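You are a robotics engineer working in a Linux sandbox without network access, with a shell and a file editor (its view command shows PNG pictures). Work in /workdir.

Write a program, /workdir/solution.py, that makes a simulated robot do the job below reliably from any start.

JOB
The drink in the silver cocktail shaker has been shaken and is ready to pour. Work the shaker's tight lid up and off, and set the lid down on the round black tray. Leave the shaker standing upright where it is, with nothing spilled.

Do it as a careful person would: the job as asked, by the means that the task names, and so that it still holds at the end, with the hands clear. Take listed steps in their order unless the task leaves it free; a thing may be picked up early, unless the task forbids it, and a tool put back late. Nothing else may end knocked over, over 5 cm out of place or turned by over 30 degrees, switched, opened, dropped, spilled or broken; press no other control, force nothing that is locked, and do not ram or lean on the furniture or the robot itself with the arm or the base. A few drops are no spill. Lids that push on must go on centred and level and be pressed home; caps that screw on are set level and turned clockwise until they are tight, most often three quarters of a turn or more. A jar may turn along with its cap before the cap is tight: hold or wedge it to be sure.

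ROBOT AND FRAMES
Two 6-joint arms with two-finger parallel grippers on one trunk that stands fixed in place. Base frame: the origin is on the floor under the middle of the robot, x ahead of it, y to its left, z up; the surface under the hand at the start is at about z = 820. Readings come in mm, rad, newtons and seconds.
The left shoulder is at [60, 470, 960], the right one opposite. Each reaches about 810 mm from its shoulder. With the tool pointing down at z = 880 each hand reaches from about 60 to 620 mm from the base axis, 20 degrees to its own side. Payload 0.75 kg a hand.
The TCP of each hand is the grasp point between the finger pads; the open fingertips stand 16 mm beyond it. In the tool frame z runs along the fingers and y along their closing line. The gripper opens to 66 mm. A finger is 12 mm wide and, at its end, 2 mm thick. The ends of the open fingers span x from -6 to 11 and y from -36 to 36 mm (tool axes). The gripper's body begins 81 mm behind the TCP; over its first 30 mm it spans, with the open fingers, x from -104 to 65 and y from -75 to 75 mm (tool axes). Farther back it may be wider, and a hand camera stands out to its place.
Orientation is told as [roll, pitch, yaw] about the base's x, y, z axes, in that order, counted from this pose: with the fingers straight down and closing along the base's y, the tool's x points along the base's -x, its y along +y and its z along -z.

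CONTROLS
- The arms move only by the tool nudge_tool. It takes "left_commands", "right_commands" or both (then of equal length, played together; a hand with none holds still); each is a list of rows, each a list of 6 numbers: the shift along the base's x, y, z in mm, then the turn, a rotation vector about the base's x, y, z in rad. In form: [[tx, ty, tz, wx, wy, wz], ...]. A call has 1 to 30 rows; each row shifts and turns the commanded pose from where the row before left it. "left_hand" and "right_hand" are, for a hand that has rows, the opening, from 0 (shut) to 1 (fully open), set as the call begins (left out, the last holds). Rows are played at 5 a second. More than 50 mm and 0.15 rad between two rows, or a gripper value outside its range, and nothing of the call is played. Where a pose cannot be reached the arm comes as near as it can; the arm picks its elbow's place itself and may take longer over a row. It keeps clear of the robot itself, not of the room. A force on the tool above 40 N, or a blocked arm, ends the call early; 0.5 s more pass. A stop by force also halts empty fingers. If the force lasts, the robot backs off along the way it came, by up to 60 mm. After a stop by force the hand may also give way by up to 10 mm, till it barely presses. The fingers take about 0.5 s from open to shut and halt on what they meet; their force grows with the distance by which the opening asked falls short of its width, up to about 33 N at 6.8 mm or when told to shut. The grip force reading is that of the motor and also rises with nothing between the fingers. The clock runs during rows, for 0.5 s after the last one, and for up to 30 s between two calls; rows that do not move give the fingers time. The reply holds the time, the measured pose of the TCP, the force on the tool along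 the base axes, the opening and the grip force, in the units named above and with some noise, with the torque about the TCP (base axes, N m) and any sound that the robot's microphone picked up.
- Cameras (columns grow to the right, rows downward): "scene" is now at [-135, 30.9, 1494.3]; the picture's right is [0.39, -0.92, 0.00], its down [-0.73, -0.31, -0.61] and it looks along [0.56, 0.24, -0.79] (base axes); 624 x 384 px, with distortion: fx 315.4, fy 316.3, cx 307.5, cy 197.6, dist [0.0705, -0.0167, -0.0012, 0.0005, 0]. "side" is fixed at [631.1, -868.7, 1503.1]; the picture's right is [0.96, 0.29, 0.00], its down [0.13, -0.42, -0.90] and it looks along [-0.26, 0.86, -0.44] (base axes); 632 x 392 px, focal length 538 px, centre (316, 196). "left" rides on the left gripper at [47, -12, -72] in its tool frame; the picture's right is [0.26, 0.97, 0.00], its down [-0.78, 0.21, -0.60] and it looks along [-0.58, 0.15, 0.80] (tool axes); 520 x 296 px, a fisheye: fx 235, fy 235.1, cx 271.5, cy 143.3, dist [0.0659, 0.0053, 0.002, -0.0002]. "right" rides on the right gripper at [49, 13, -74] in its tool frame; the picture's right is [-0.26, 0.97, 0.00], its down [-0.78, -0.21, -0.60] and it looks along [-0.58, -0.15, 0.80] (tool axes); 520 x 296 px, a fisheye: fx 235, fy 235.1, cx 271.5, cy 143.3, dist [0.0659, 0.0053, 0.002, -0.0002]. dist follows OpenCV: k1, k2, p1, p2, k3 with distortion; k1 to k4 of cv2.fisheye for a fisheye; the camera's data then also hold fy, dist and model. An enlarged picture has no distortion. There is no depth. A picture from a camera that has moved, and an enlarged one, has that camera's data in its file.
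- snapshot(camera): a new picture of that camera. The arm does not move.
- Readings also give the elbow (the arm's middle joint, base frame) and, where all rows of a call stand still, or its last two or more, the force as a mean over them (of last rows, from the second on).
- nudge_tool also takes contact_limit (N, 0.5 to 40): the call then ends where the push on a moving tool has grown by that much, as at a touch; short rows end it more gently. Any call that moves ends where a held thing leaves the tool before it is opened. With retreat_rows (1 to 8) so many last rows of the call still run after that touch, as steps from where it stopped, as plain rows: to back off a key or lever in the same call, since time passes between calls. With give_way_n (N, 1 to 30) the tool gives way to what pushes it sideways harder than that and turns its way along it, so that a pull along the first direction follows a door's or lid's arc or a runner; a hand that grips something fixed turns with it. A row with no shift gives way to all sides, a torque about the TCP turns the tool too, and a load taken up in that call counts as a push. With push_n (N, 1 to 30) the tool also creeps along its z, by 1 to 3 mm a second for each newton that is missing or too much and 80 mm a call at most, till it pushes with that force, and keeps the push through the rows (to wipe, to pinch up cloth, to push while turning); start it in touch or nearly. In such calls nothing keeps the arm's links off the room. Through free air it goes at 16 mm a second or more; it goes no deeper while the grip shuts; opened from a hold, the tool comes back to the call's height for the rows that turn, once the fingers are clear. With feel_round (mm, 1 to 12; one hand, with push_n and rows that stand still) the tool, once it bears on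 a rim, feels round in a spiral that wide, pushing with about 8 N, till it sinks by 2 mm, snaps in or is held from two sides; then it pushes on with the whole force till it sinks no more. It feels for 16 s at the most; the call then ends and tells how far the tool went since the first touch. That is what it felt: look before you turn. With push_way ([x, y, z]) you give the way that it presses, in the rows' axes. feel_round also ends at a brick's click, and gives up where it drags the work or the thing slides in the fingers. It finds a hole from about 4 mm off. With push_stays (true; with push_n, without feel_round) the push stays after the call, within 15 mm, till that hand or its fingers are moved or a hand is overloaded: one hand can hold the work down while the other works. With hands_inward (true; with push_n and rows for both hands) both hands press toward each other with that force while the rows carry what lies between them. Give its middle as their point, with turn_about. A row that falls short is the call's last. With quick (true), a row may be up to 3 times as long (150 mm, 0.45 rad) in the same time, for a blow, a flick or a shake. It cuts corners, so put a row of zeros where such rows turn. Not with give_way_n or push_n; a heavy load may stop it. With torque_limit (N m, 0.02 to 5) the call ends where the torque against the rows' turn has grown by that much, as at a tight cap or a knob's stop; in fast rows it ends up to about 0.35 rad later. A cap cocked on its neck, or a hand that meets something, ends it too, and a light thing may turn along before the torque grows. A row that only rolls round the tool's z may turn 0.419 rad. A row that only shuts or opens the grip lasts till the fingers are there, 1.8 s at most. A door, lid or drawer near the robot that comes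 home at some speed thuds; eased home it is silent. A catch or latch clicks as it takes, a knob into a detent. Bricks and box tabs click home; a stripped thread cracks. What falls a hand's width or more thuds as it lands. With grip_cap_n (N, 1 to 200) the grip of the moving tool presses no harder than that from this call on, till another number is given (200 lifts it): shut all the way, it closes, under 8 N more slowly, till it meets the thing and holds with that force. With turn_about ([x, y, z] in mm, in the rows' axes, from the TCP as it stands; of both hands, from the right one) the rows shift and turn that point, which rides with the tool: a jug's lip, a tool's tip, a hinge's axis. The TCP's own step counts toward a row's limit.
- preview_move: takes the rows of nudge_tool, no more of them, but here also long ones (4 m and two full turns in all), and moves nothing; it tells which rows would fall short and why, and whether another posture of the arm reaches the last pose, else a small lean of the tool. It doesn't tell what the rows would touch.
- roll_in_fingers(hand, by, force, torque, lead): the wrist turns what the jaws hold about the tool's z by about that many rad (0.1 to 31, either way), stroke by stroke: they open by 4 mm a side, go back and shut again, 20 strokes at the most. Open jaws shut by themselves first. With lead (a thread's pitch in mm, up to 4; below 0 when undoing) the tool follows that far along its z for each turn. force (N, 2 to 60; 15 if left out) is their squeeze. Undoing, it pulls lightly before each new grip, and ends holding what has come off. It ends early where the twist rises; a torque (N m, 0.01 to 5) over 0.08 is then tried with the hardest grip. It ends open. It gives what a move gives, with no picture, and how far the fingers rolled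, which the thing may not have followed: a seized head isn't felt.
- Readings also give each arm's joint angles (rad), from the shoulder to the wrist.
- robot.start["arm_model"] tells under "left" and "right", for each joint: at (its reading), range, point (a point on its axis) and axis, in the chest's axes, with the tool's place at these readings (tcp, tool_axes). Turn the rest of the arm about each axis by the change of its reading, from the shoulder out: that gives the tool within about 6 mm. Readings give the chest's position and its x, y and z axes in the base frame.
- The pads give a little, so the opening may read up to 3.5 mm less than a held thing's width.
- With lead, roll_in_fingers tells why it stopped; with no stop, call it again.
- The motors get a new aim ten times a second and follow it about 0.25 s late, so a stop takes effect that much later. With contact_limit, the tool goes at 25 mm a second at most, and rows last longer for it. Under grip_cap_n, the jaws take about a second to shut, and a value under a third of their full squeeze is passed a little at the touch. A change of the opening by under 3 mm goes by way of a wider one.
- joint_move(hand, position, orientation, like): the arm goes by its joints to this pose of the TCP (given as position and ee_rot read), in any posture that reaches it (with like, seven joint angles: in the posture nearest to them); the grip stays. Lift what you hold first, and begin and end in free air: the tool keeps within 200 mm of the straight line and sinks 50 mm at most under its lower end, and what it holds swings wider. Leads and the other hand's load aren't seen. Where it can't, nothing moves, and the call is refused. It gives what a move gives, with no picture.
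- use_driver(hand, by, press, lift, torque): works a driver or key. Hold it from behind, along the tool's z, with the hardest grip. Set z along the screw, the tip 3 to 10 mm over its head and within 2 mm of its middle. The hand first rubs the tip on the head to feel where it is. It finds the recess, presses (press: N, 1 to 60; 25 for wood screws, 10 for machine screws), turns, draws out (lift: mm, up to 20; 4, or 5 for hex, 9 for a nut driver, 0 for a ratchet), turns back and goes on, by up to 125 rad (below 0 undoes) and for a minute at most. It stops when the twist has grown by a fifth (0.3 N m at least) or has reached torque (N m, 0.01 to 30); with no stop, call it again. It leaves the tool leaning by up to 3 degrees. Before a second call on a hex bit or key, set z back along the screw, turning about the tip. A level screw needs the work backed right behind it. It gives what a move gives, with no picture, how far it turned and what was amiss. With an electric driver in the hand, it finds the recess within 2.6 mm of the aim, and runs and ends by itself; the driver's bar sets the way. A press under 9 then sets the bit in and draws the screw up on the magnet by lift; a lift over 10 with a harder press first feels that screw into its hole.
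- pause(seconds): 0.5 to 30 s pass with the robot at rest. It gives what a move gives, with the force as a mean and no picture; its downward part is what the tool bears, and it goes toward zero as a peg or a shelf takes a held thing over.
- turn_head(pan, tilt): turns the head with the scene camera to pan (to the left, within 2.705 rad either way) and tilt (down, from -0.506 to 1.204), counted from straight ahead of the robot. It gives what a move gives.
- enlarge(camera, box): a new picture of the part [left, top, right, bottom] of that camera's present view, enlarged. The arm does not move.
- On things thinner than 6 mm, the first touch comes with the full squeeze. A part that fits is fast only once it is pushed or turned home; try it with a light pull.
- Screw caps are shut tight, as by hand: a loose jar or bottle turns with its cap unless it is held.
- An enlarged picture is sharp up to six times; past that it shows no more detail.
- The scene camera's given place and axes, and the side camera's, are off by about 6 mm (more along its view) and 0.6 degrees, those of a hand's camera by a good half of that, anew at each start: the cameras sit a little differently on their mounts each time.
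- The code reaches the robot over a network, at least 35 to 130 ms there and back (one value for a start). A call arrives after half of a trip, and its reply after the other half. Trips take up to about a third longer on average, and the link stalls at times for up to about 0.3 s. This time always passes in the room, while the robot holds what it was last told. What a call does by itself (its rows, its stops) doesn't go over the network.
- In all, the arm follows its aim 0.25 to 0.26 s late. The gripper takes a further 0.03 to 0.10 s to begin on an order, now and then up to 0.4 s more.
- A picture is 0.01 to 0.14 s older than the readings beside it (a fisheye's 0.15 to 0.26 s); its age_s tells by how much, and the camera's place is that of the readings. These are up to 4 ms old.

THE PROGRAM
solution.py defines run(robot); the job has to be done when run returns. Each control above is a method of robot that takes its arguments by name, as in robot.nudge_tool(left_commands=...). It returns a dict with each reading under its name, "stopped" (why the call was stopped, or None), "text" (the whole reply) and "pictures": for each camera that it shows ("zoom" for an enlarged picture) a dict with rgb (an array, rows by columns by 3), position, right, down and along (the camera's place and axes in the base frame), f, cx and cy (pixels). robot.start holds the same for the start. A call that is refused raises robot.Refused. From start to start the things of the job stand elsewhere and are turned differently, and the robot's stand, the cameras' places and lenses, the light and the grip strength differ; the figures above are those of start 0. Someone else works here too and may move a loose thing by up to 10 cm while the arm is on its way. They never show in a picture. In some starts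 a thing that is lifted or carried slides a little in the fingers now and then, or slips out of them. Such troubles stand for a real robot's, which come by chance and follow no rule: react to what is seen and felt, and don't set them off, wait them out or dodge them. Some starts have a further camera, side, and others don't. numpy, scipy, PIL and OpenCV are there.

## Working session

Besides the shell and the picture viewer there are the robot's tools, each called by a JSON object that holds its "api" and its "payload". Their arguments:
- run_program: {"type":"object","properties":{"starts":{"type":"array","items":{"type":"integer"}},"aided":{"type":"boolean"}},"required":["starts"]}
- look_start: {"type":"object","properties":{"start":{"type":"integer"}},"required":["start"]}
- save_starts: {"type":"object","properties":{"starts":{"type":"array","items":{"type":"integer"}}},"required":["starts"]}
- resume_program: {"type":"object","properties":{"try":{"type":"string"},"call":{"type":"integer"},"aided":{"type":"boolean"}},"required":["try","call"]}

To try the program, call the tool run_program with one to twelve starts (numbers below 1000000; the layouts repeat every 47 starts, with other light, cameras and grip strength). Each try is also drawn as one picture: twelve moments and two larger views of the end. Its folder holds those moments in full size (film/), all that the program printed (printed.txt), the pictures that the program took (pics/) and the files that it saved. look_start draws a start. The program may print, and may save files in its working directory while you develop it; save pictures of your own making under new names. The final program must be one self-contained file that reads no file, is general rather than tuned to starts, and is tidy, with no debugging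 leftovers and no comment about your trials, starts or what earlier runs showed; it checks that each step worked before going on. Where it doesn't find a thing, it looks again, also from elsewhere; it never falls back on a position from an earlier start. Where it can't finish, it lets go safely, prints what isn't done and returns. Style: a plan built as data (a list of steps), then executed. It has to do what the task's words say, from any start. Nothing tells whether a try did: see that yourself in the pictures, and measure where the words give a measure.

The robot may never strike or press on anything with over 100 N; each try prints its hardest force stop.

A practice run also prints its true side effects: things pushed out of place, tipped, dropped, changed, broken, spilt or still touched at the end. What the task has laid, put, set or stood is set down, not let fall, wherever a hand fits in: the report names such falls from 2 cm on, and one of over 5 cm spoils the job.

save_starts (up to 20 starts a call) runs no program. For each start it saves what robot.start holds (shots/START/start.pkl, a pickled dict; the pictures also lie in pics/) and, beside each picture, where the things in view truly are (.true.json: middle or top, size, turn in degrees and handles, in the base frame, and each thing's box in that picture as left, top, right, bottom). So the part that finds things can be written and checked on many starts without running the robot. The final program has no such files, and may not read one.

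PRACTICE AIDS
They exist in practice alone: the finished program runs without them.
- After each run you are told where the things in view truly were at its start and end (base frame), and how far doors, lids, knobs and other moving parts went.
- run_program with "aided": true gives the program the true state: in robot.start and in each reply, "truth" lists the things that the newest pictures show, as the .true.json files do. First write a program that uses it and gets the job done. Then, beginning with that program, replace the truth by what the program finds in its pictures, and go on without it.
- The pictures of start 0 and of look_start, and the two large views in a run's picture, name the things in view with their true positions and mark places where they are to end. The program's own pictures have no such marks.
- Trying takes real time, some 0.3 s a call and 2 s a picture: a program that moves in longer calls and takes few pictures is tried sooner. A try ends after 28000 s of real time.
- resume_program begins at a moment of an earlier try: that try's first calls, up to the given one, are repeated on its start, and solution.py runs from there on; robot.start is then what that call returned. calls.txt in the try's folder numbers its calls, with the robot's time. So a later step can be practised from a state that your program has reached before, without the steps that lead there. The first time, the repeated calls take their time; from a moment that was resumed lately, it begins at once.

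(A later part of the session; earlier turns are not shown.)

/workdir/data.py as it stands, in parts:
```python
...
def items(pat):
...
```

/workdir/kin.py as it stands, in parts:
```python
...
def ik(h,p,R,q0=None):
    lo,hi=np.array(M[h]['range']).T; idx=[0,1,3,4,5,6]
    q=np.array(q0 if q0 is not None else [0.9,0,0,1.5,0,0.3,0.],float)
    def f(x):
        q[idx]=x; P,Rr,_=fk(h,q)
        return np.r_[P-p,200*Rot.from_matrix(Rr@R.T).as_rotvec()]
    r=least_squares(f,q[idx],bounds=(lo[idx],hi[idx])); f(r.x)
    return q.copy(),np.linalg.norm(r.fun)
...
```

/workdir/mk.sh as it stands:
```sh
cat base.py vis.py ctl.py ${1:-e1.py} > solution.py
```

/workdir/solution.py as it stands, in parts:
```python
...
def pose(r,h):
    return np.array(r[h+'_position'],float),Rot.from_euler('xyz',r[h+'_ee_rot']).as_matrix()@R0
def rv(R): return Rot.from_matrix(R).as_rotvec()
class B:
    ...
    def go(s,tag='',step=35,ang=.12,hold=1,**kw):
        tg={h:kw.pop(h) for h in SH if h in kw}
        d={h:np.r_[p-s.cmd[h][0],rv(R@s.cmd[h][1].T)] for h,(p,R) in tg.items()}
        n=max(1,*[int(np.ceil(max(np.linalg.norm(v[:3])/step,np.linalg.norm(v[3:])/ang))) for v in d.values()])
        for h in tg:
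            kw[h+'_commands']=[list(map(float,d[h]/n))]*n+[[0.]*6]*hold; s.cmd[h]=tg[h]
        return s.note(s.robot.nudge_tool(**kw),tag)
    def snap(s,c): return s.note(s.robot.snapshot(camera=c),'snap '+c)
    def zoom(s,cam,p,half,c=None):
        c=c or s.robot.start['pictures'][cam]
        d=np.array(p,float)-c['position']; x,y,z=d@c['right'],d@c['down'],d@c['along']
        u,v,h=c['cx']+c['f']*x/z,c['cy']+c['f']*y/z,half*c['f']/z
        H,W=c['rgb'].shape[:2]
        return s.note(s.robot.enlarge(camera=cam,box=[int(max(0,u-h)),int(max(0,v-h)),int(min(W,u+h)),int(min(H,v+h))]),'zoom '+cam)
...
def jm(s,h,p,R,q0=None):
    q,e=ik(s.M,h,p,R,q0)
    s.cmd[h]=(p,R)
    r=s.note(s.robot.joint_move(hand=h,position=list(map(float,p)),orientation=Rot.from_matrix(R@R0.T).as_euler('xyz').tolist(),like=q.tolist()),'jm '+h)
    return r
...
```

View /workdir/pics/f.png

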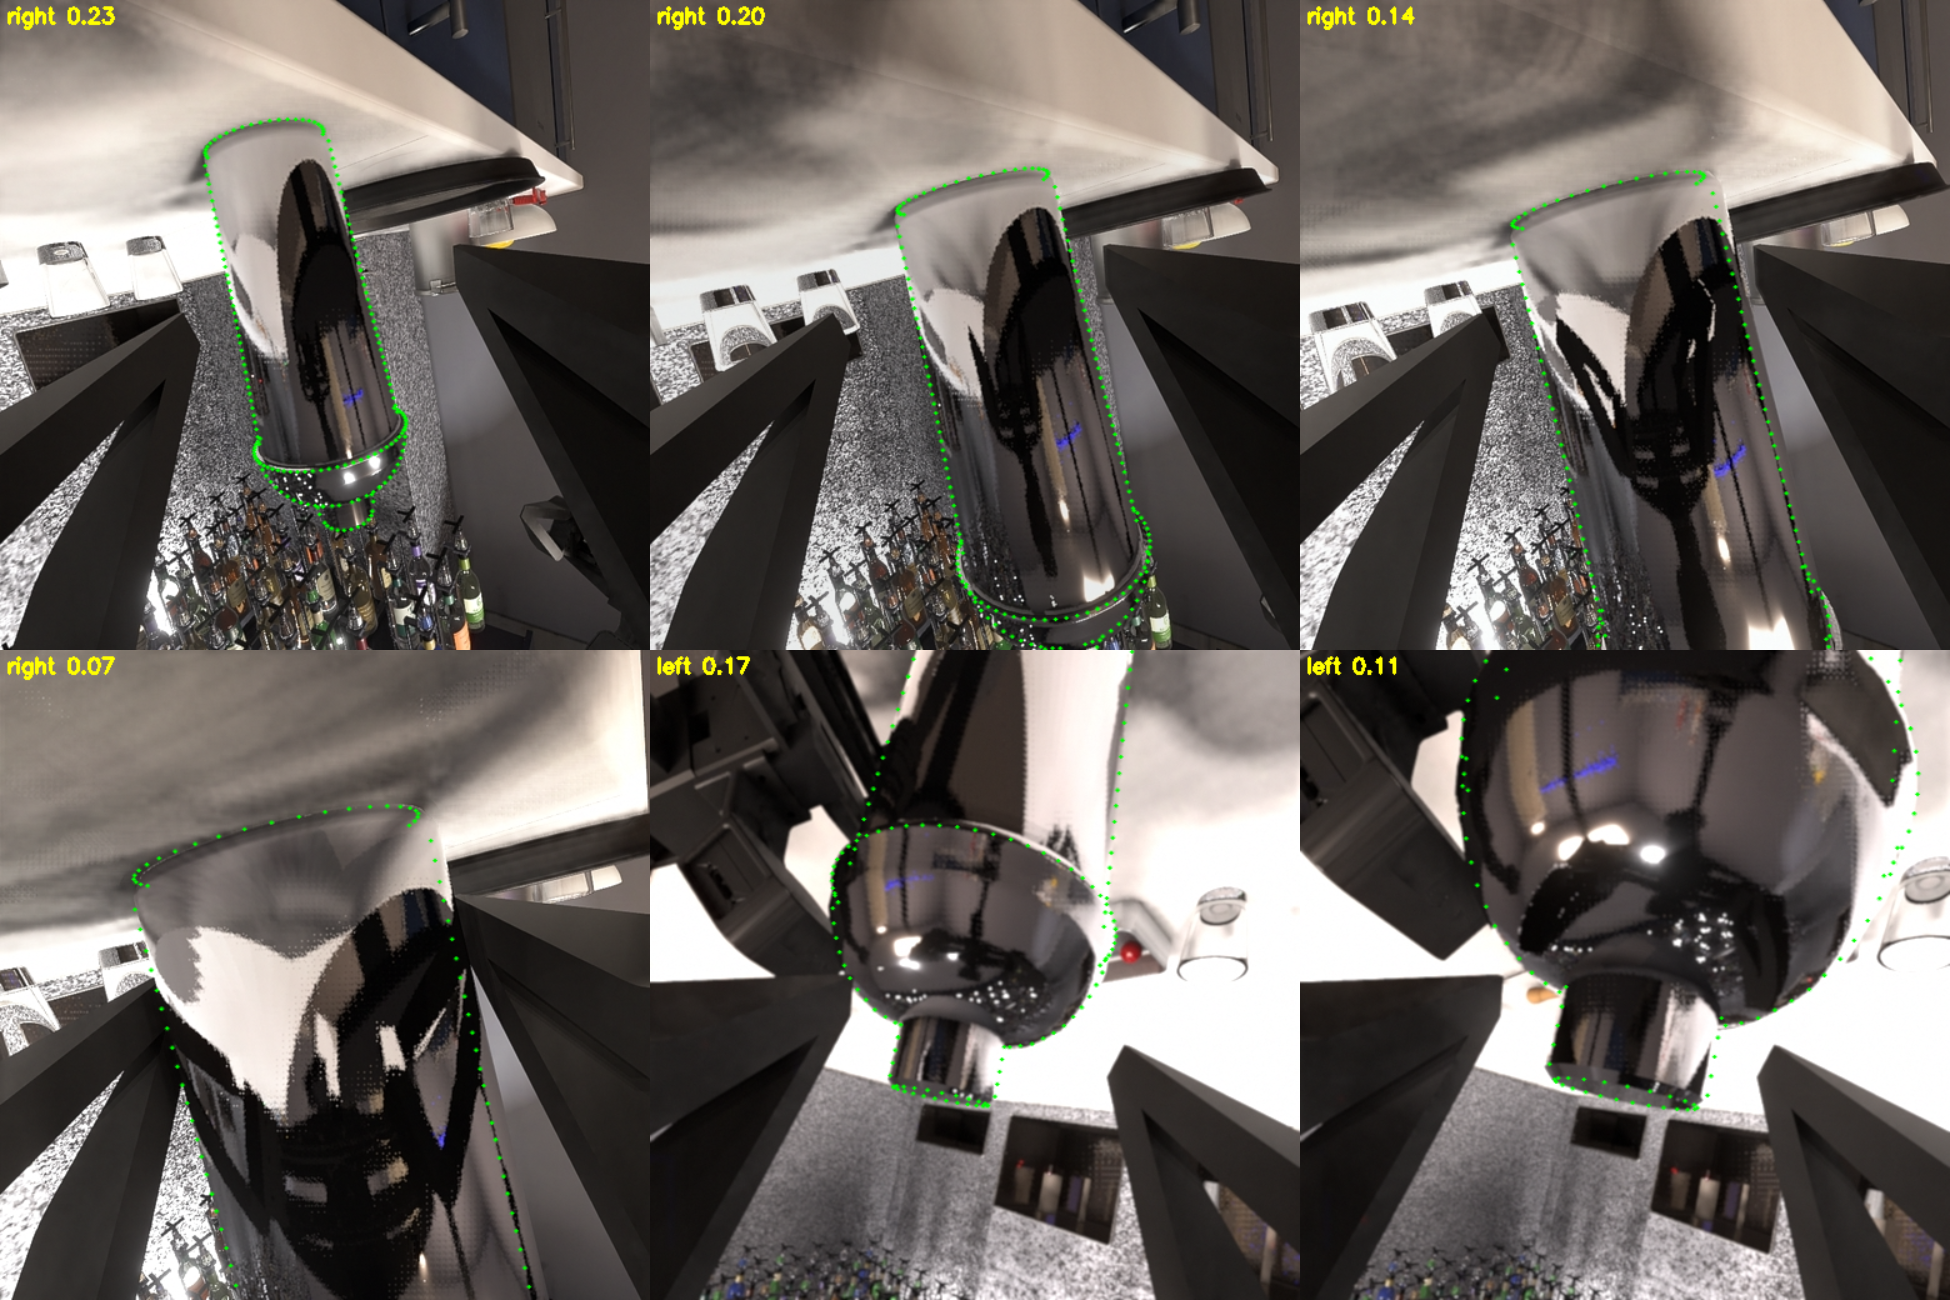

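```bash
cd /workdir && cat > core.py <<'EOF'
"""Take the lid off a cocktail shaker and set it down on the round tray.

The right hand holds the shaker at its foot, the only place narrow enough for
the gripper. The left hand works the lid off by its knob and takes it to the
tray. Things are found by fitting their outlines to the edges in a picture.
Lengths are in mm, angles in rad.
"""
from collections import namedtuple

import cv2
import numpy as np
from scipy.spatial.transform import Rotation

UP = np.array([0., 0., 1.])
LEVEL = np.eye(3)
COUNTER = 820.

# A round thing: stretches of its wall and its sharp rings, as (height, radius),
# and the height of the part whose place matters most.
Shape = namedtuple('Shape', 'walls rings pivot')
Place = namedtuple('Place', 'foot axes score')
Grip = namedtuple('Grip', 'pitch swing')
Step = namedtuple('Step', 'name action')

BODY = [(4, 31.2), (80, 35.6), (155.5, 40.8)]
DOME = [(4.5, 43.1), (10, 42.7), (15, 41.3), (21, 38.6), (27, 34.5), (32.4, 28), (34.6, 22), (35.5, 16.5)]
KNOB = [(35.5, 16.8), (55, 16.8)]
LID_RINGS = [(1.8, 44.6), (57, 15.2)]
LID_SEAT = 156.
KNOB_BASE = 35.5
TRAY_FLOOR = 5.


def raised(profile, by):
    return [(height + by, radius) for height, radius in profile]


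LID = Shape([DOME, KNOB], LID_RINGS, 25)
SHAKER = Shape([BODY, raised(DOME, LID_SEAT), raised(KNOB, LID_SEAT)],
               [(.8, 29.8)] + raised(LID_RINGS, LID_SEAT), 80)
OPEN_SHAKER = Shape([BODY + [(165, 41.3)]], [(.8, 29.8), (165, 41.3)], 80)
TRAY = Shape([[(2, 165), (22, 175)]], [(24, 175)], 20)


class Setback(Exception):
    """A step did not have the result that it should."""


# ---------------------------------------------------------------- geometry

def unit(vector):
    return vector / np.linalg.norm(vector, axis=-1, keepdims=True)


def turn_between(start, end):
    return Rotation.from_matrix(end @ start.T).as_rotvec()


def pointing(yaw, pitch):
    """Tool axes with the fingers along yaw, dipped by pitch, and closing level."""
    z = np.array([np.cos(yaw) * np.cos(pitch), np.sin(yaw) * np.cos(pitch), -np.sin(pitch)])
    y = np.array([-np.sin(yaw), np.cos(yaw), 0])
    return np.c_[np.cross(y, z), y, z]


# ------------------------------------------------------------------ vision

def project(picture, points):
    axes = np.float32([picture['right'], picture['down'], picture['along']])
    local = (np.float32(points) - np.float32(picture['position'])) @ axes.T
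    depth = np.maximum(local[..., 2], 1.)
    a, b = local[..., 0] / depth, local[..., 1] / depth
    if picture.get('model') == 'radial':
        k1, k2, p1, p2, k3 = picture['dist']
        r2 = np.minimum(a * a + b * b, 3.)
        gain = 1 + r2 * (k1 + r2 * (k2 + r2 * k3))
        a, b = (a * gain + 2 * p1 * a * b + p2 * (r2 + 2 * a * a),
                b * gain + p1 * (r2 + 2 * b * b) + 2 * p2 * a * b)
    return np.float32(np.stack([picture['cx'] - .5 + picture['f'] * a,
                                picture['cy'] - .5 + picture.get('fy', picture['f']) * b], -1))


def outline(shape, eye, gap):
    """Points, gap apart, and tangents of the edges that a shape shows to an eye (its own frame)."""
    distance, bearing = np.hypot(*eye[:2]), np.arctan2(eye[1], eye[0])
    points, tangents = [], []
    for wall in map(np.array, shape.walls):
        arc = np.r_[0, np.cumsum(np.hypot(*np.diff(wall, axis=0).T))]
        along = np.linspace(0, arc[-1], 400)
        before, here, after = (np.array([np.interp(along + d, arc, column) for column in wall.T])
                               for d in (-3, 0, 3))
        (height, radius), (rise, flare) = here, after - before
        cosine = (radius - flare / np.maximum(rise, 1e-3) * (height - eye[2])) / distance
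        grazed = abs(cosine) < 1
        if not grazed.any():
            continue
        for side in (-1, 1):
            angle = bearing + side * np.arccos(np.clip(cosine, -1, 1))
            point = np.c_[radius * np.cos(angle), radius * np.sin(angle), height][grazed]
            normal = np.c_[rise * np.cos(angle), rise * np.sin(angle), -flare][grazed]
            tangent = unit(np.cross(normal, point - eye))
            length = np.r_[0, np.cumsum(abs((np.diff(point, axis=0) * tangent[1:]).sum(1)))]
            marks = np.arange(min(gap / 2, length[-1]), length[-1] + 1e-9, gap)
            keep = np.unique(np.searchsorted(length, marks))
            points.append(point[keep])
            tangents.append(tangent[keep])
    for height, radius in shape.rings:
        angle = bearing + np.linspace(0, 2 * np.pi, int(2 * np.pi * radius / gap), endpoint=False)
        points.append(np.c_[radius * np.cos(angle), radius * np.sin(angle), height + 0 * angle])
        tangents.append(np.c_[-np.sin(angle), np.cos(angle), 0 * angle])
    points, tangents, solid = np.vstack(points), np.vstack(tangents), np.vstack(shape.walls)
    rays = points[:, None] + unit(eye - points)[:, None] * np.geomspace(2, 220, 40)[:, None]
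    inside = np.interp(rays[..., 2], solid[:, 0], solid[:, 1], left=0, right=0) - 1.5
    hidden = (np.hypot(rays[..., 0], rays[..., 1]) < inside).any(1)
    return points[~hidden], tangents[~hidden]


def edge_field(picture, sigma=1.1):
    """Thin edges, coded by their direction alone: on polished steel contrast tells little."""
    grey = cv2.GaussianBlur(np.sqrt(np.float32(picture['rgb']).mean(2) + 8) * 16, (0, 0), sigma)
    gx, gy = cv2.Sobel(grey, -1, 1, 0, scale=1 / 8), cv2.Sobel(grey, -1, 0, 1, scale=1 / 8)
    slope = np.hypot(gx, gy) + 1e-6
    v, u = np.indices(slope.shape, np.float32)
    beside = [cv2.remap(slope, u + s * gx / slope, v + s * gy / slope, cv2.INTER_LINEAR) for s in (-1, 1)]
    weight = (slope >= np.maximum(*beside)) * slope ** 2 / (slope ** 2 + 1.5 ** 2) * picture.get('mask', 1)
    weight[:3] = weight[-3:] = weight[:, :3] = weight[:, -3:] = 0
    angle = np.arctan2(gy, gx)
    return np.float32(np.dstack([weight * wave(n * angle) for n in (2, 4) for wave in (np.cos, np.sin)]))


def soften(field, blur):
    near, far = (cv2.GaussianBlur(field, (0, 0), sigma) for sigma in (blur, 3 * blur + 2))
    return (near - .7 * far) * blur * 1.8


def agreement(picture, field, points, tangents):
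    """How well each of several outlines lies along the picture's edges."""
    pixels = project(picture, points)
    dx, dy = np.moveaxis(project(picture, points + tangents) - pixels, -1, 0)
    square = dx * dx + dy * dy + 1e-9
    c, s = (dy * dy - dx * dx) / square, -2 * dx * dy / square
    found = cv2.remap(field, pixels[..., 0], pixels[..., 1], cv2.INTER_LINEAR, borderValue=0)
    return (.6 * (found[..., 0] * c + found[..., 1] * s)
            + .4 * (found[..., 2] * (c * c - s * s) + found[..., 3] * 2 * c * s)).mean(1)


def search(picture, shape, height, middle, half, count=3):
    """The likeliest places of a shape that stands at this height in a square about middle."""
    field = soften(edge_field(picture, .8), 1.3)
    tile = np.stack(np.meshgrid(*[np.arange(-50, 50, 5)] * 2, [0]), -1).reshape(-1, 3)
    feet, scores = [], []
    for dx in np.arange(50 - half[0], half[0], 100):
        for dy in np.arange(50 - half[1], half[1], 100):
            centre = np.array([middle[0] + dx, middle[1] + dy, height])
            points, tangents = outline(shape, picture['position'] - centre, 6)
            feet.append(centre + tile)
            scores.append(agreement(picture, field, points + feet[-1][:, None], tangents[None]))
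    feet, scores, places = np.vstack(feet), np.concatenate(scores), []
    for _ in range(count):
        best = scores.argmax()
        places.append(Place(feet[best], LEVEL, scores[best]))
        scores[np.linalg.norm(feet - feet[best], axis=1) < 45] = -1
    return places


# Rounds of a fit, coarse to fine: blur (px), gap (mm), new trials, trials kept.
FIT_ROUNDS = [(6, 7, 0, 300), (5, 7, 6000, 200), (3.5, 6, 5000, 100), (2.5, 5, 4000, 60), (1.8, 4, 3000, 30),
              (1.3, 3, 2000, 10), (1, 2, 800, 4), (1, 2, 800, 1), (.9, 2, 600, 1)]


def fit(picture, shape, guess, shift, lean):
    """The place of a shape, given a guess that may be off by about shift and lean."""
    rng = np.random.default_rng(0)
    field = edge_field(picture)
    pivot = UP * shape.pivot
    centre = guess.foot + guess.axes @ pivot
    sight = centre - picture['position']
    pixel = np.linalg.norm(sight) / picture['f']
    spread = np.r_[np.ones(3) * shift, lean, lean]

    def placed(trials):
        axes = Rotation.from_rotvec(np.c_[trials[:, 3:], np.zeros(len(trials))]).as_matrix() @ guess.axes
        return centre + trials[:, :3] - axes @ pivot, axes

    trials = np.vstack([np.zeros(5), rng.uniform(-2, 2, (12000, 5)) * spread])
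    for blur, gap, new, kept in FIT_ROUNDS:
        steps = rng.normal(size=(new, 5)) * [1, 1, 1, 1 / 60, 1 / 60] * rng.uniform(.15, 1, (new, 1))
        steps[:, :3] += unit(sight) * rng.normal(size=(new, 1)) * 2
        steps = np.clip(steps * blur * pixel, -spread, spread)
        trials = np.vstack([trials, trials[rng.integers(len(trials), size=new)] + steps])
        feet, axes = placed(trials)
        points, tangents = map(np.float32, outline(shape, (picture['position'] - feet[0]) @ axes[0], gap))
        turns, soft = np.float32(axes).transpose(0, 2, 1), soften(field, blur)
        scores = np.concatenate([
            agreement(picture, soft, points @ turns[part] + np.float32(feet[part, None]), tangents @ turns[part])
            for part in np.array_split(np.arange(len(trials)), 6)])
        order = np.argsort(.002 * ((trials / spread) ** 2).sum(1) - scores)[:kept]
        trials = trials[order]
    return Place(feet[order[0]], axes[order[0]], float(scores[order[0]]))


# One finger in tool axes, y counted from its pad: edges (from, to, samples) and corners.
FINGER_EDGES = [((7.4, 0, 16), (-2.4, 0, 16), 10), ((-2.4, 0, 16), (-10.6, 0, -25), 20),
                ((7.4, 1.8, 16), (13.4, 11.2, -10), 20), ((7.4, 0, 16), (13.8, 0, -10), 8)]
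FINGER_HULL = [(8.2, -.8, 16.5), (-3.2, -.8, 16.5), (8.2, 2.6, 16.5), (-15, -.8, -40),
               (21, -.8, -35), (21, 21, -35), (-15, 21, -35)]


def on_fingers(points, width):
    return [(np.array(points) + [0, width / 2, 0]) * [1, side, 1] for side in (-1, 1)]


def mount_error(picture, position, axes, width):
    """How far, in tool axes, a hand's camera sees its own fingers from where they should be."""
    points, tangents = [], []
    for start, end, samples in FINGER_EDGES:
        for a, b in on_fingers([start, end], width):
            points.append(a + (b - a) * np.linspace(.05, .95, samples)[:, None])
            tangents.append(np.tile(unit(b - a), (samples, 1)))
    points, tangents = np.vstack(points) @ axes.T + position, np.vstack(tangents) @ axes.T
    rng, field = np.random.default_rng(0), edge_field(picture)
    trials = rng.uniform(-12, 12, (6000, 3))
    for blur, kept, step in [(5, 60, 2), (3, 20, 1.2), (2, 5, .6), (1, 1, .3), (1, 1, .1), (1, 1, 0)]:
        scores = agreement(picture, soften(field, blur), points + (trials @ axes.T)[:, None], tangents[None])
        best = trials[np.argsort(-scores)[:kept]]
        trials = np.vstack([best, best[rng.integers(kept, size=1500)] + rng.normal(size=(1500, 3)) * step])
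    return best[0], float(scores.max())


def finger_mask(picture, position, axes, width):
    mask = np.ones(picture['rgb'].shape[:2], np.uint8)
    for hull in on_fingers(FINGER_HULL, width):
        pixels = project(picture, hull @ axes.T + position).clip(-5000, 5000)
        cv2.fillConvexPoly(mask, cv2.convexHull(np.int32(pixels)), 0)
    return mask


# ------------------------------------------------------------------- robot

class Link:
    """The robot and its latest readings."""

    def __init__(self, robot):
        self.robot = robot
        self.readings = robot.start

    def act(self, control, **arguments):
        try:
            self.readings = getattr(self.robot, control)(**arguments)
        except self.robot.Refused as refusal:
            raise Setback(f'a move was refused: {refusal}')
        if self.readings['stopped']:
            raise Setback(f"a move was stopped: {self.readings['stopped']}")

    def snapshot(self, camera):
        return self.robot.snapshot(camera=camera)['pictures'][camera]

    def enlarge(self, camera, box):
        return self.robot.enlarge(camera=camera, box=box)['pictures']['zoom']


class Arm:
    UPPER, FORE, TOOL, CRANK = 306., 300., 200., .196
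    READ_AXES = np.diag([-1., 1., -1.])
    VIEW = [123, 0, 419, 296]

    def __init__(self, link, name):
        self.link, self.name = link, name
        self.side = 1 if name == 'left' else -1
        self.shoulder = np.array([60., 470. * self.side, 960.])
        self.mount, self.mount_score = np.zeros(3), 0.

    def read(self, what):
        return self.link.readings[f'{self.name}_{what}']

    @property
    def position(self):
        return np.array(self.read('position'))

    @property
    def axes(self):
        return Rotation.from_euler('xyz', self.read('ee_rot')).as_matrix() @ self.READ_AXES

    @property
    def width(self):
        return self.read('width')

    def bearing(self, point):
        return np.arctan2(*(point - self.shoulder)[1::-1])

    def posture(self, position, axes):
        """Rough joint angles for a pose, elbow up, and the reach that the arm has to spare."""
        wrist = position - self.TOOL * axes[:, 2]
        heading, full = self.bearing(wrist), self.UPPER + self.FORE
        span = np.linalg.norm(wrist - self.shoulder)
        rise = np.arcsin((wrist - self.shoulder)[2] / span)
        fold = np.arccos(min(span / full, 1))
        down, _, ahead = axes[:, 2] @ pointing(heading, fold - rise)
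        bend = np.copysign(np.arccos(min(ahead, 1)), down)
        return [-self.side * heading, np.pi / 2 - rise - fold - self.CRANK, 0.,
                2 * fold + self.CRANK, 0., bend, 0.], full - span

    def ease(self, position, axes):
        """1 for a pose that is well in reach with the wrist well bent; a straight wrist is singular."""
        joints, spare = self.posture(position, axes)
        return min(1, abs(joints[5]) / .35, spare / 35)

    def pose_at(self, place, grip, height, back=0.):
        """The hand's pose at a height on a thing's axis, drawn back level by back."""
        yaw = self.bearing(place.foot) + grip.swing
        offset = [-back * np.cos(yaw), -back * np.sin(yaw), height]
        return place.foot + place.axes @ offset, place.axes @ pointing(yaw, grip.pitch)

    def travel(self, position, axes):
        orientation = Rotation.from_matrix(axes @ self.READ_AXES).as_euler('xyz')
        self.link.act('joint_move', hand=self.name, position=position.tolist(), orientation=orientation.tolist(),
                      like=[float(angle) for angle in self.posture(position, axes)[0]])

    def rows(self, shift=(0, 0, 0), turn=(0, 0, 0), count=1, rest=1):
        return {f'{self.name}_commands': [(np.r_[shift, turn] / count).tolist()] * count + [[0.] * 6] * rest}

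    def nudge(self, shift, turn=(0, 0, 0), step=25.):
        count = int(max(np.linalg.norm(shift) / step, np.linalg.norm(turn) / .1)) + 1
        self.link.act('nudge_tool', **self.rows(shift, turn, min(count, 29)))

    def reach(self, position, axes, step=25., tries=4, slack=(1.5, .7, 1.5)):
        """Go to a pose, and make up for what the soft joints fall short."""
        for attempt in range(tries):
            shift, turn = position - self.position, turn_between(self.axes, axes)
            aligned = np.linalg.norm(turn) < .022
            if aligned and (abs(shift @ axes) < slack).all():
                return
            self.nudge(shift, turn * (0 if attempt and aligned else 1), step)
        if np.linalg.norm(position - self.position) > 8:
            raise Setback(f'the {self.name} hand did not get to its place')

    def set_opening(self, opening):
        self.link.act('nudge_tool', **self.rows(count=1, rest=4), **{f'{self.name}_hand': opening})

    def look(self):
        """A picture from the hand's camera, its place corrected and the fingers masked."""
        picture = self.link.enlarge(self.name, self.VIEW)
        hand = self.position, self.axes, self.width
        if self.width > 60:
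            mount, score = mount_error(picture, *hand)
            if score > self.mount_score:
                self.mount, self.mount_score = mount, score
        picture = dict(picture, position=picture['position'] - self.axes @ self.mount)
        return dict(picture, mask=finger_mask(picture, *hand))

    def park(self):
        axes = pointing(0, .8)
        self.travel(self.shoulder + [330, 0, 200], axes)


# --------------------------------------------------------------------- job

class Job:
    WORKSPACE = (500, 150), (300, 600)
    FOOT_PITCH = np.radians(25)
    FOOT_VIEWS = [(80, 130), (45, 80), (31, 50)]
    FOOT_HEIGHT, FOOT_BACK = 30., 9.

    def __init__(self, robot):
        self.link = Link(robot)
        self.left, self.right = Arm(self.link, 'left'), Arm(self.link, 'right')
        self.scene = self.shaker = self.tray = self.lid = None
        self.foot_grip = self.knob_grip = None
        self.pressed = 0.

    def look_closely(self, shape, guess, shift=10):
        middle = guess.foot + UP * shape.pivot
        size = max(np.vstack(shape.walls).max(), 100) * 1.1
        half = size * self.scene['f'] / np.linalg.norm(middle - self.scene['position'])
        rows, columns = self.scene['rgb'].shape[:2]
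        u, v = project(self.scene, middle)
        u, v = np.clip(u, half, columns - half), np.clip(v, half, rows - half)
        picture = self.link.enlarge('scene', [int(x) for x in (u - half, v - half, u + half, v + half)])
        return fit(picture, shape, guess, [shift, shift, 4], .008)

    def find(self, shape, height, area):
        for guess in search(self.scene, shape, height, *area):
            place = self.look_closely(shape, guess)
            if place.score > .13:
                return Place(place.foot, LEVEL, place.score)
        return None

    def survey(self):
        self.left.park()
        self.right.park()
        self.link.act('turn_head', pan=.25, tilt=.85)
        self.scene = self.link.snapshot('scene')
        self.shaker = self.find(SHAKER, COUNTER, self.WORKSPACE)
        self.tray = search(self.scene, TRAY, COUNTER, *self.WORKSPACE)[0]
        if not self.shaker:
            raise Setback('the shaker was not found')

    def knob_stance(self, pitch):
        """Height and setback that put the fingertips just over the dome and just past the axis."""
        return (KNOB_BASE + 1.5 + 16 * np.sin(pitch) + 7.4 * np.cos(pitch),
                max(16 * np.cos(pitch) - 7.4 * np.sin(pitch) - 5, -1))

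    def choose_grips(self):
        def best(arm, grips, stances, cost):
            return max(grips, key=lambda grip: min(arm.ease(*arm.pose_at(self.shaker, grip, *stance))
                                                   for stance in stances) - cost(grip))
        swings = np.radians(np.arange(-25, 26, 5))
        self.foot_grip = best(self.right, [Grip(self.FOOT_PITCH, swing) for swing in swings],
                              self.FOOT_VIEWS + [(30, -10)], lambda grip: .5 * abs(grip.swing) + .3 * grip.swing)
        self.knob_grip = best(self.left, [Grip(pitch, swing) for swing in swings for pitch in np.radians(np.arange(25, 66, 5))],
                              [(230, 130), (210, 60), (210, -10), (260, -10)],
                              lambda grip: .8 * abs(grip.swing) + .3 * abs(grip.pitch - .7))

    def come_near(self):
        for _ in range(3):
            self.choose_grips()
            self.left.travel(*self.left.pose_at(self.shaker, self.knob_grip, 290, 170))
            self.right.travel(*self.right.pose_at(self.shaker, self.foot_grip, 180, 170))
            if self.shaker_stays():
                return
        raise Setback('the shaker does not stay in one place')

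    def shaker_stays(self):
        now = self.look_closely(SHAKER, self.shaker, 4)
        if now.score > .12 and np.linalg.norm((now.foot - self.shaker.foot)[:2]) < 10:
            return True
        self.scene = self.link.snapshot('scene')
        self.shaker = self.find(SHAKER, COUNTER, self.WORKSPACE)
        if not self.shaker:
            raise Setback('the shaker is out of sight')
        return False

    def hold_shaker(self):
        arm, grip, place = self.right, self.foot_grip, self.shaker
        arm.travel(*arm.pose_at(place, grip, *self.FOOT_VIEWS[0]))
        place = fit(arm.look(), SHAKER, place, 16, .06)
        for stance, shift, lean in zip(self.FOOT_VIEWS[1:], (4, 2), (.03, .015)):
            if place.score < .1:
                raise Setback('the right hand does not see the shaker')
            arm.reach(*arm.pose_at(place, grip, *stance))
            place = fit(arm.look(), SHAKER, place, shift, lean)
        if not self.shaker_stays():
            raise Setback('the shaker has been moved')
        for back in (38, 24, 15, self.FOOT_BACK):
            arm.reach(*arm.pose_at(place, grip, self.FOOT_HEIGHT, back), step=5, tries=3)
        arm.look()
        arm.set_opening(0)
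        if arm.width < 61:
            raise Setback('the right hand has no hold on the shaker')

    def grip_lid(self):
        arm, grip, place = self.left, self.knob_grip, self.shaker
        shape = SHAKER._replace(pivot=175)
        height, back = self.knob_stance(grip.pitch)
        height += LID_SEAT
        arm.travel(*arm.pose_at(place, grip, 230, 130))
        place = fit(arm.look(), shape, place, 18, .06)
        for stance, shift, lean in [((height + 8, 70), 5, .03), ((height + 4, 38), 3, .02)]:
            if place.score < .08:
                raise Setback('the left hand does not see the lid')
            arm.reach(*arm.pose_at(place, grip, *stance))
            place = fit(arm.look(), shape, place, shift, lean)
        arm.reach(*arm.pose_at(place, grip, height + 2, 18), step=8, tries=2)
        arm.reach(*arm.pose_at(place, grip, height, back), step=5)
        arm.look()
        arm.set_opening(0)
        if not 28 < arm.width < 37:
            raise Setback('the left hand has no hold on the knob')
        self.lid = Place(place.foot + place.axes[:, 2] * LID_SEAT, place.axes, place.score)
        self.held_axes = arm.axes
        arm.look()

    def work_lid_off(self):
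        self.right.nudge(-10 * UP, step=5)
        self.pressed = 10.
        start, foot_width = self.left.position[2] - self.right.position[2], self.right.width
        for _ in range(9):
            self.link.act('nudge_tool', **self.left.rows(6 * UP, count=2), **self.right.rows(-1.5 * UP, count=2))
            self.pressed += 1.5
            if self.left.width < 28 or self.right.width < foot_width - 1.5:
                raise Setback('a hand slipped while pulling')
            risen = self.left.position[2] - self.right.position[2] - start
            if risen > 12 or 'pop' in self.link.readings.get('heard', ''):
                break
        else:
            raise Setback('the lid does not come off')
        self.left.nudge((52 - risen) * UP, step=12)
        self.left.look()

    def carry_lid(self):
        arm = self.left
        self.scene = self.link.snapshot('scene')
        tray = search(self.scene, TRAY, COUNTER, self.tray.foot, (150, 150))[0]
        if tray.score > .15:
            self.tray = tray
        height, back = self.knob_stance(self.knob_grip.pitch)
        spots = [Place(self.tray.foot + [dx, dy, TRAY_FLOOR], LEVEL, 0) for dx in (-40, 0, 40) for dy in (-40, 0, 40)]
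        pitch = np.arcsin(-self.held_axes[2, 2])
        grips = [Grip(pitch, swing) for swing in np.radians(np.arange(-25, 26, 5))]
        spot, grip = max(((spot, grip) for spot in spots for grip in grips), key=lambda choice: min(
            arm.ease(*arm.pose_at(*choice, height + above)) for above in (-15, 60))
            - .8 * abs(choice[1].swing) - .004 * np.linalg.norm(choice[0].foot - self.tray.foot))
        position, axes = arm.pose_at(spot, grip, height + 60)
        aside = arm.position + 120 * unit((position - arm.position) * [1, 1, 0]) + 8 * UP
        arm.travel(aside, pointing(arm.bearing(aside), pitch))
        arm.travel(position, axes)
        self.floor = position[2] - 60
        arm.look()
        if arm.width < 28:
            raise Setback('the lid has slipped out of the fingers')
        self.scene = self.link.snapshot('scene')
        search(self.scene, TRAY, COUNTER, self.tray.foot, (150, 150))

    def set_lid_down(self):
        arm, short = self.left, 0.
        for _ in range(18):
            before = arm.position[2]
            arm.nudge(-7 * UP, step=4)
            sunk = before - arm.position[2]
            short = short + 7 - sunk if sunk < 4 else 0.
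            if short > 11 and arm.position[2] < self.floor + 40:
                break
        else:
            raise Setback('the lid did not meet the tray')
        arm.nudge(short * UP, step=6)
        arm.set_opening(1)
        arm.nudge(-50 * arm.axes[:, 2] + 35 * UP, step=15)

    def release_shaker(self):
        arm = self.right
        arm.nudge(self.pressed * UP, step=6)
        arm.set_opening(1)
        position, axes = arm.position, arm.axes
        away = -unit(axes[:, 2] * [1, 1, 0])
        for back in (12, 30):
            arm.reach(position + back * away, axes, step=6, tries=1)
        arm.nudge(70 * away + 40 * UP)

    def check(self):
        self.left.park()
        self.right.park()
        self.scene = self.link.snapshot('scene')
        self.look_closely(OPEN_SHAKER, self.shaker)
        self.find(LID, COUNTER + TRAY_FLOOR, (self.tray.foot, (150, 150)))


def run(robot):
    job = Job(robot)
    plan = [Step(action.__name__, action) for action in (
        job.survey, job.come_near, job.hold_shaker, job.grip_lid, job.work_lid_off, job.carry_lid,
        job.set_lid_down, job.release_shaker, job.check)]
    for step in plan:
        try:
            step.action()
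        except Setback as setback:
            print(f'{step.name}: {setback}')
            return
EOF
cat > dbg.py <<'EOF'


# ======== development wrapper (not part of the final program) ========
import pickle as _pk, traceback as _tb
np.set_printoptions(precision=1,suppress=True,linewidth=200)
_LOG=[]; _FITS=[]; _ST={'n':0,'truth':None,'r':None}
def lg(*a): open('log.txt','a').write(' '.join(map(str,a))+'\n')
class _Proxy:
    def __init__(s,r): s._r=r; s.start=r.start; s.Refused=r.Refused; _ST['r']=r.start
    def __getattr__(s,name):
        def f(**kw):
            _ST['n']+=1
            try: r=getattr(s._r,name)(**kw)
            except s._r.Refused as e: lg(f"[{_ST['n']}] {name} REFUSED {e}"); raise
            _LOG.append((name,kw,{k:v for k,v in r.items() if k!='pictures'}))
            o=f"[{_ST['n']}] {name} t={r.get('time_s')}"+(f" STOP={r['stopped']}" if r.get('stopped') else '')+(f" HEARD {r['heard']}" if r.get('heard') else '')
            if 'left_position' in r:
                _ST['r']=r
                for h in ('left','right'):
                    if h+'_commands' in kw or kw.get('hand')==h:
                        c=np.sum(kw[h+'_commands'],0)[:3] if h+'_commands' in kw else np.array(kw['position'])
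                        o+=f"\n    {h[0]} c{c} p{np.array(r[h+'_position'])} F{np.array(r[h+'_force'])} w{r[h+'_width']} g{r[h+'_grasp_force']} q{np.degrees(r[h+'_joint angles'])[4:].round()}"
            else: o+=' '+kw.get('camera','')
            t=' '.join(f"{t['name'][-6:]}{t['centre']} y{t['yaw']} t{t['tilt']}" for t in r.get('truth',[]) or [] if 'shaker' in t['name'])
            if t and t!=_ST['truth']: o+='\n    T '+t; _ST['truth']=t
            for l in r['text'].split('\n'):
                if not l.startswith(('left_','right_','time_s','chest','head','left joints','right joints','taken','heard')) and 'of its own' not in l: o+='\n    # '+l
            lg(o); return r
        return f
def show(c,shape,pl,txt=''):
    im=np.ascontiguousarray(c['rgb'][...,::-1]).copy()
    P,T=outline(shape,(c['position']-pl.foot)@pl.axes,4)
    for p in project(c,P@pl.axes.T+pl.foot):
        if abs(p).max()<5000: cv2.circle(im,tuple((p*16).astype(int)),14,(0,255,0),-1,cv2.LINE_AA,4)
    cv2.putText(im,txt,(5,18),0,.55,(0,255,255),2)
    return im
_fit=fit
def fit(picture,shape,guess,shift,lean):
    pl=_fit(picture,shape,guess,shift,lean); g=lambda p:p.foot+p.axes[:,2]*shape.pivot
    lg('>> fit',round(pl.score,3),g(pl),'d',g(pl)-g(guess),'tilt',np.degrees(pl.axes[:2,2]))
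    _FITS.append(dict(n=_ST['n'],pic=picture,shape=tuple(shape),guess=tuple(guess),shift=shift,lean=lean,place=tuple(pl),r=_ST['r'] and {k:v for k,v in _ST['r'].items() if k!='pictures'}))
    cv2.imwrite(f"fit{_ST['n']:03d}_{len(_FITS):02d}.jpg",show(picture,shape,pl,f"{_ST['n']} {pl.score:.2f}"))
    return pl
_search=search
def search(picture,shape,*a,**k):
    r=_search(picture,shape,*a,**k); lg('>> search',shape.pivot,[(p.foot[:2].astype(int).tolist(),round(float(p.score),2)) for p in r]); return r
_look=Arm.look
_LOOKS=[]
def _l(s):
    c=_look(s); _LOOKS.append(dict(n=_ST['n'],hand=s.name,pic=c,p=s.position,R=s.axes,w=s.width,mount=s.mount)); lg('>> look',s.name,s.mount,round(s.mount_score,2)); return c
Arm.look=_l
def _wrap(name):
    f=getattr(Job,name)
    def g(s,*a,**k):
        lg('=====',name)
        try: return f(s,*a,**k)
        except Setback as e: lg('===== SETBACK in',name,e); raise
    g.__name__=name; setattr(Job,name,g)
for _n in 'survey come_near hold_shaker grip_lid work_lid_off carry_lid set_lid_down release_shaker check stand_back pick_lid_up regrip'.split():
    if hasattr(Job,_n): _wrap(_n)
_run=run
def run(robot):
    try: _run(_Proxy(robot))
    except Exception: lg(_tb.format_exc()); raise
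    finally: _pk.dump(dict(log=_LOG,fits=_FITS,looks=_LOOKS),open('log.pkl','wb'))
EOF
echo 'cat core.py dbg.py > solution.py' > mk.sh; sh mk.sh
cat > t5.py <<'EOF'
from core import *
import kin,pickle
np.set_printoptions(precision=2,suppress=True,linewidth=170)
class R: start={}
j=Job(R)
for s in [(331,-48),(356,82),(383,34),(420,189),(300,150),(409,-111),(473,106),(512,-126),(589,47),(575,-29),(620,-100),(640,100),(450,-200)]:
    j.shaker=Place(np.r_[s,820.],LEVEL,0); j.choose_grips()
    r=[j.right.posture(*j.right.pose_at(j.shaker,j.foot_grip,*st)) for st in [(80,130),(30,9)]]
    l=[j.left.posture(*j.left.pose_at(j.shaker,j.knob_grip,*st)) for st in [(290,170),(230,130),(210,0),(260,0)]]
    print(s,np.degrees(j.foot_grip),[(round(q[5],2),int(sp)) for q,sp in r],np.degrees(j.knob_grip),[(round(q[5],2),int(sp)) for q,sp in l])
p,Rm=j.left.pose_at(j.shaker,j.knob_grip,230,130); print(np.array(j.left.posture(p,Rm)[0]),kin.ik('left',p,Rm))
p,Rm=j.right.pose_at(j.shaker,j.foot_grip,80,130); print(np.array(j.right.posture(p,Rm)[0]),kin.ik('right',p,Rm))
EOF
python t5.py | sed 's/np.float64//g'
```

```text
(331, -48) [25.  0.] [((-0.68), 414), ((-0.67), 293)] [40.  0.] [((0.63), 224), ((0.42), 233), ((0.46), 131), ((0.61), 108)]
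(356, 82) [25. -5.] [((-0.52), 287), ((-0.4), 168)] [40.  0.] [((0.73), 282), ((0.46), 306), ((0.36), 216), ((0.52), 189)]
(383, 34) [25.  0.] [((-0.55), 317), ((-0.46), 196)] [40.  0.] [((0.66), 251), ((0.42), 266), ((0.4), 168), ((0.56), 144)]
(420, 189) [ 25. -10.] [((-0.35), 157), ((0.21), 40)] [40.  0.] [((0.79), 297), ((0.51), 326), ((0.35), 243), ((0.52), 213)]
(300, 150) [ 25. -15.] [((-0.55), 232), ((-0.4), 121)] [40.  0.] [((0.93), 317), ((0.63), 358), ((0.35), 289), ((0.53), 255)]
(409, -111) [25.  0.] [((-0.69), 414), ((-0.68), 294)] [35.  0.] [((0.49), 171), ((0.33), 170), ((0.51), 59), ((0.67), 41)]
(473, 106) [ 25. -20.] [((-0.57), 175), ((-0.43), 71)] [40.  0.] [((0.65), 246), ((0.42), 260), ((0.41), 161), ((0.57), 137)]
(512, -126) [25.  0.] [((-0.6), 348), ((-0.53), 227)] [25.  0.] [((0.26), 145), ((0.13), 135), ((0.45), 18), ((0.68), 3)]
(589, 47) [ 25. -15.] [((-0.45), 158), ((0.32), 47)] [35.  0.] [((0.49), 172), ((0.33), 171), ((0.51), 60), ((0.67), 41)]
(575, -29) [ 25. -15.] [((-0.53), 219), ((-0.38), 108)] [ 25. -10.] [((0.4), 162), ((0.3), 156), ((0.4), 44), ((0.54), 29)]
(620, -100) [ 25. -15.] [((-0.54), 226), ((-0.39), 115)] [25.  0.] [((0.33), 100), ((0.23), 87), ((0.68), -30), ((0.76), -44)]
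(640, 100) [25.  0.] [((-0.11), 103), ((0.4), -17)] [ 30. -10.] [((0.49), 171), ((0.35), 169), ((0.45), 60), ((0.59), 42)]
(450, -200) [25.  0.] [((-0.71), 441), ((-0.73), 320)] [25.  0.] [((0.3), 121), ((0.18), 110), ((0.69), -7), ((0.77), -22)]
[1.04 0.4  0.   1.42 0.   0.18 0.  ] (array([ 1.04,  0.41,  0.  ,  1.42,  0.  ,  0.18, -0.  ]), (6.429259508363898e-13))
[ 0.61 -0.07  0.    2.79  0.   -0.71  0.  ] (array([ 0.61, -0.04,  0.  ,  2.79,  0.  , -0.74, -0.  ]), (3.018016332199906e-13))
```

```bash
cd /workdir && sed -i 's/np.arange(25, 66, 5)/np.arange(20, 66, 5)/' core.py && sh mk.sh
```

```text
(no output)
```

{"api": "run_program", "payload": {"starts": [4,9,0], "aided": true}}

```text
start 4: the program ran to its end; ended at 97 s after 73 calls; force stops 0; side effects: none; picture: runs/011_start4/film.png
truly, at the start (base frame, mm): cocktail shaker middle [383.0, 34.0, 903.0], turned -86.0 degrees; round tray middle [479.0, 368.0, 832.0], turned 168.0 degrees; shaker lid middle [383.0, 34.0, 1005.0], turned -86.0 degrees; shot glass middle [635.0, 113.0, 850.0], turned -90.0 degrees; shot glass middle [635.0, 33.0, 850.0], turned -90.0 degrees
truly, at the end (base frame, mm): cocktail shaker middle [395.0, 38.0, 903.0], turned -95.0 degrees; round tray middle [479.0, 368.0, 832.0], turned 168.0 degrees; shaker lid middle [449.0, 363.0, 852.0], turned -80.0 degrees; shot glass middle [635.0, 33.0, 850.0], turned -90.0 degrees; cocktail cherry middle [629.0, -84.0, 833.0], turned -40.0 degrees; sugar glass middle [430.0, 653.0, 855.0], turned -90.0 degrees; shot glass middle [635.0, 113.0, 850.0], turned -90.0 degrees; cocktail cherry middle [661.0, -50.0, 833.0], turned -90.0 degrees; garnish dish middle [645.0, -120.0, 835.0], turned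 -88.0 degrees; cocktail cherry middle [629.0, -152.0, 833.0], turned 60.0 degrees; cocktail cherry middle [661.0, -118.0, 833.0], turned 10.0 degrees; teaspoon middle [575.0, 653.0, 827.0], turned -10.0 degrees; cocktail cherry middle [661.0, -186.0, 833.0], turned 110.0 degrees; cocktail glass middle [720.0, 653.0, 890.0], turned -90.0 degrees; right glass cupboard door middle [381.0, -44.0, 439.0], turned to 0.0 degrees (shut 0.0, open 108.0)
truly, parts that move: right glass cupboard door turns from 0 (shut) to 108 (open) degrees: 0 at the start, 0 to 0 on the way, 0 at the end; left glass cupboard door turns from 0 (shut) to 108 (open) degrees: 0 at the start, 0 to 0 on the way, 0 at the end
release_shaker: the right hand did not get to its place

start 9: the program ran to its end; ended at 82 s after 57 calls; force stops 0; side effects: shaker is still touched; picture: runs/011_start9/film.png
truly, at the start (base frame, mm): cocktail shaker middle [512.0, -126.0, 903.0], turned 106.0 degrees; round tray middle [532.0, 278.0, 832.0], turned 176.0 degrees; shaker lid middle [512.0, -126.0, 1005.0], turned 106.0 degrees; shot glass middle [635.0, 23.0, 850.0], turned -90.0 degrees; shot glass middle [635.0, -57.0, 850.0], turned -90.0 degrees
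truly, at the end (base frame, mm): cocktail shaker middle [516.0, -120.0, 903.0], turned 111.0 degrees; round tray middle [532.0, 280.0, 832.0], turned 176.0 degrees; cocktail cherry middle [629.0, -184.0, 833.0], turned -40.0 degrees; shot glass middle [638.0, -58.0, 850.0], turned -92.0 degrees; cocktail cherry middle [661.0, -150.0, 833.0], turned -90.0 degrees; shaker lid middle [538.0, 28.0, 850.0], turned -88.0 degrees; garnish dish middle [645.0, -220.0, 835.0], turned -88.0 degrees; cocktail cherry middle [629.0, -252.0, 833.0], turned 60.0 degrees; cocktail cherry middle [661.0, -218.0, 833.0], turned 10.0 degrees; shot glass middle [635.0, 23.0, 850.0], turned -91.0 degrees; cocktail cherry middle [661.0, -286.0, 833.0], turned 110.0 degrees; right glass cupboard door middle [381.0, -144.0, 439.0], turned to 0.0 degrees (shut 0.0, open 108.0); muddler middle [665.0, -520.0, 834.0], turned -93.0 degrees
truly, parts that move: ice bucket handle turns from 93 (shut) to -93 (open) degrees: 93 at the start, 93 to 93 on the way, 93 at the end; right glass cupboard door turns from 0 (shut) to 108 (open) degrees: 0 at the start, 0 to 0 on the way, 0 at the end
work_lid_off: a move was stopped: stopped in row 6 (left hand): the held thing left the tool; the commanded pose is now the measured one

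start 0: the program ran to its end; ended at 107 s after 75 calls; force stops 0; side effects: none; picture: runs/011_start0/film.png
truly, at the start (base frame, mm): cocktail shaker middle [358.0, -3.0, 903.0], turned 94.0 degrees; round tray middle [447.0, 285.0, 832.0], turned -95.0 degrees; shaker lid middle [358.0, -3.0, 1005.0], turned 94.0 degrees; shot glass middle [585.0, 18.0, 850.0], turned -90.0 degrees; cocktail cherry middle [579.0, -184.0, 833.0], turned -40.0 degrees; shot glass middle [585.0, -62.0, 850.0], turned -90.0 degrees; cocktail cherry middle [579.0, -252.0, 833.0], turned 60.0 degrees; garnish dish middle [595.0, -220.0, 835.0], turned -88.0 degrees; cocktail cherry middle [611.0, -150.0, 833.0], turned -90.0 degrees; cocktail cherry middle [611.0, -218.0, 833.0], turned 10.0 degrees
truly, at the end (base frame, mm): cocktail shaker middle [362.0, -1.0, 903.0], turned 92.0 degrees; round tray middle [447.0, 285.0, 832.0], turned -95.0 degrees; sugar glass middle [380.0, 558.0, 855.0], turned -90.0 degrees; shaker lid middle [437.0, 266.0, 852.0], turned 101.0 degrees; teaspoon middle [525.0, 558.0, 827.0], turned -10.0 degrees; bar spoon middle [555.0, -540.0, 824.0], turned -88.0 degrees; muddler middle [615.0, -520.0, 834.0], turned -93.0 degrees; cocktail glass middle [670.0, 558.0, 890.0], turned -90.0 degrees; ice bucket handle middle [496.0, 821.0, 987.0], turned to 93.0 degrees (shut 93.0, open -93.0); cocktail cherry middle [611.0, -286.0, 833.0], turned 110.0 degrees; cocktail cherry middle [579.0, -252.0, 833.0], turned 60.0 degrees; tongs middle [360.0, 773.0, 835.0], turned -87.0 degrees
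truly, parts that move: ice bucket handle turns from 93 (shut) to -93 (open) degrees: 93 at the start, 93 to 93 on the way, 93 at the end; right glass cupboard door turns from 0 (shut) to 108 (open) degrees: 0 at the start, 0 to 0 on the way, 0 at the end; left glass cupboard door turns from 0 (shut) to 108 (open) degrees: 0 at the start, 0 to 0 on the way, 0 at the end
```

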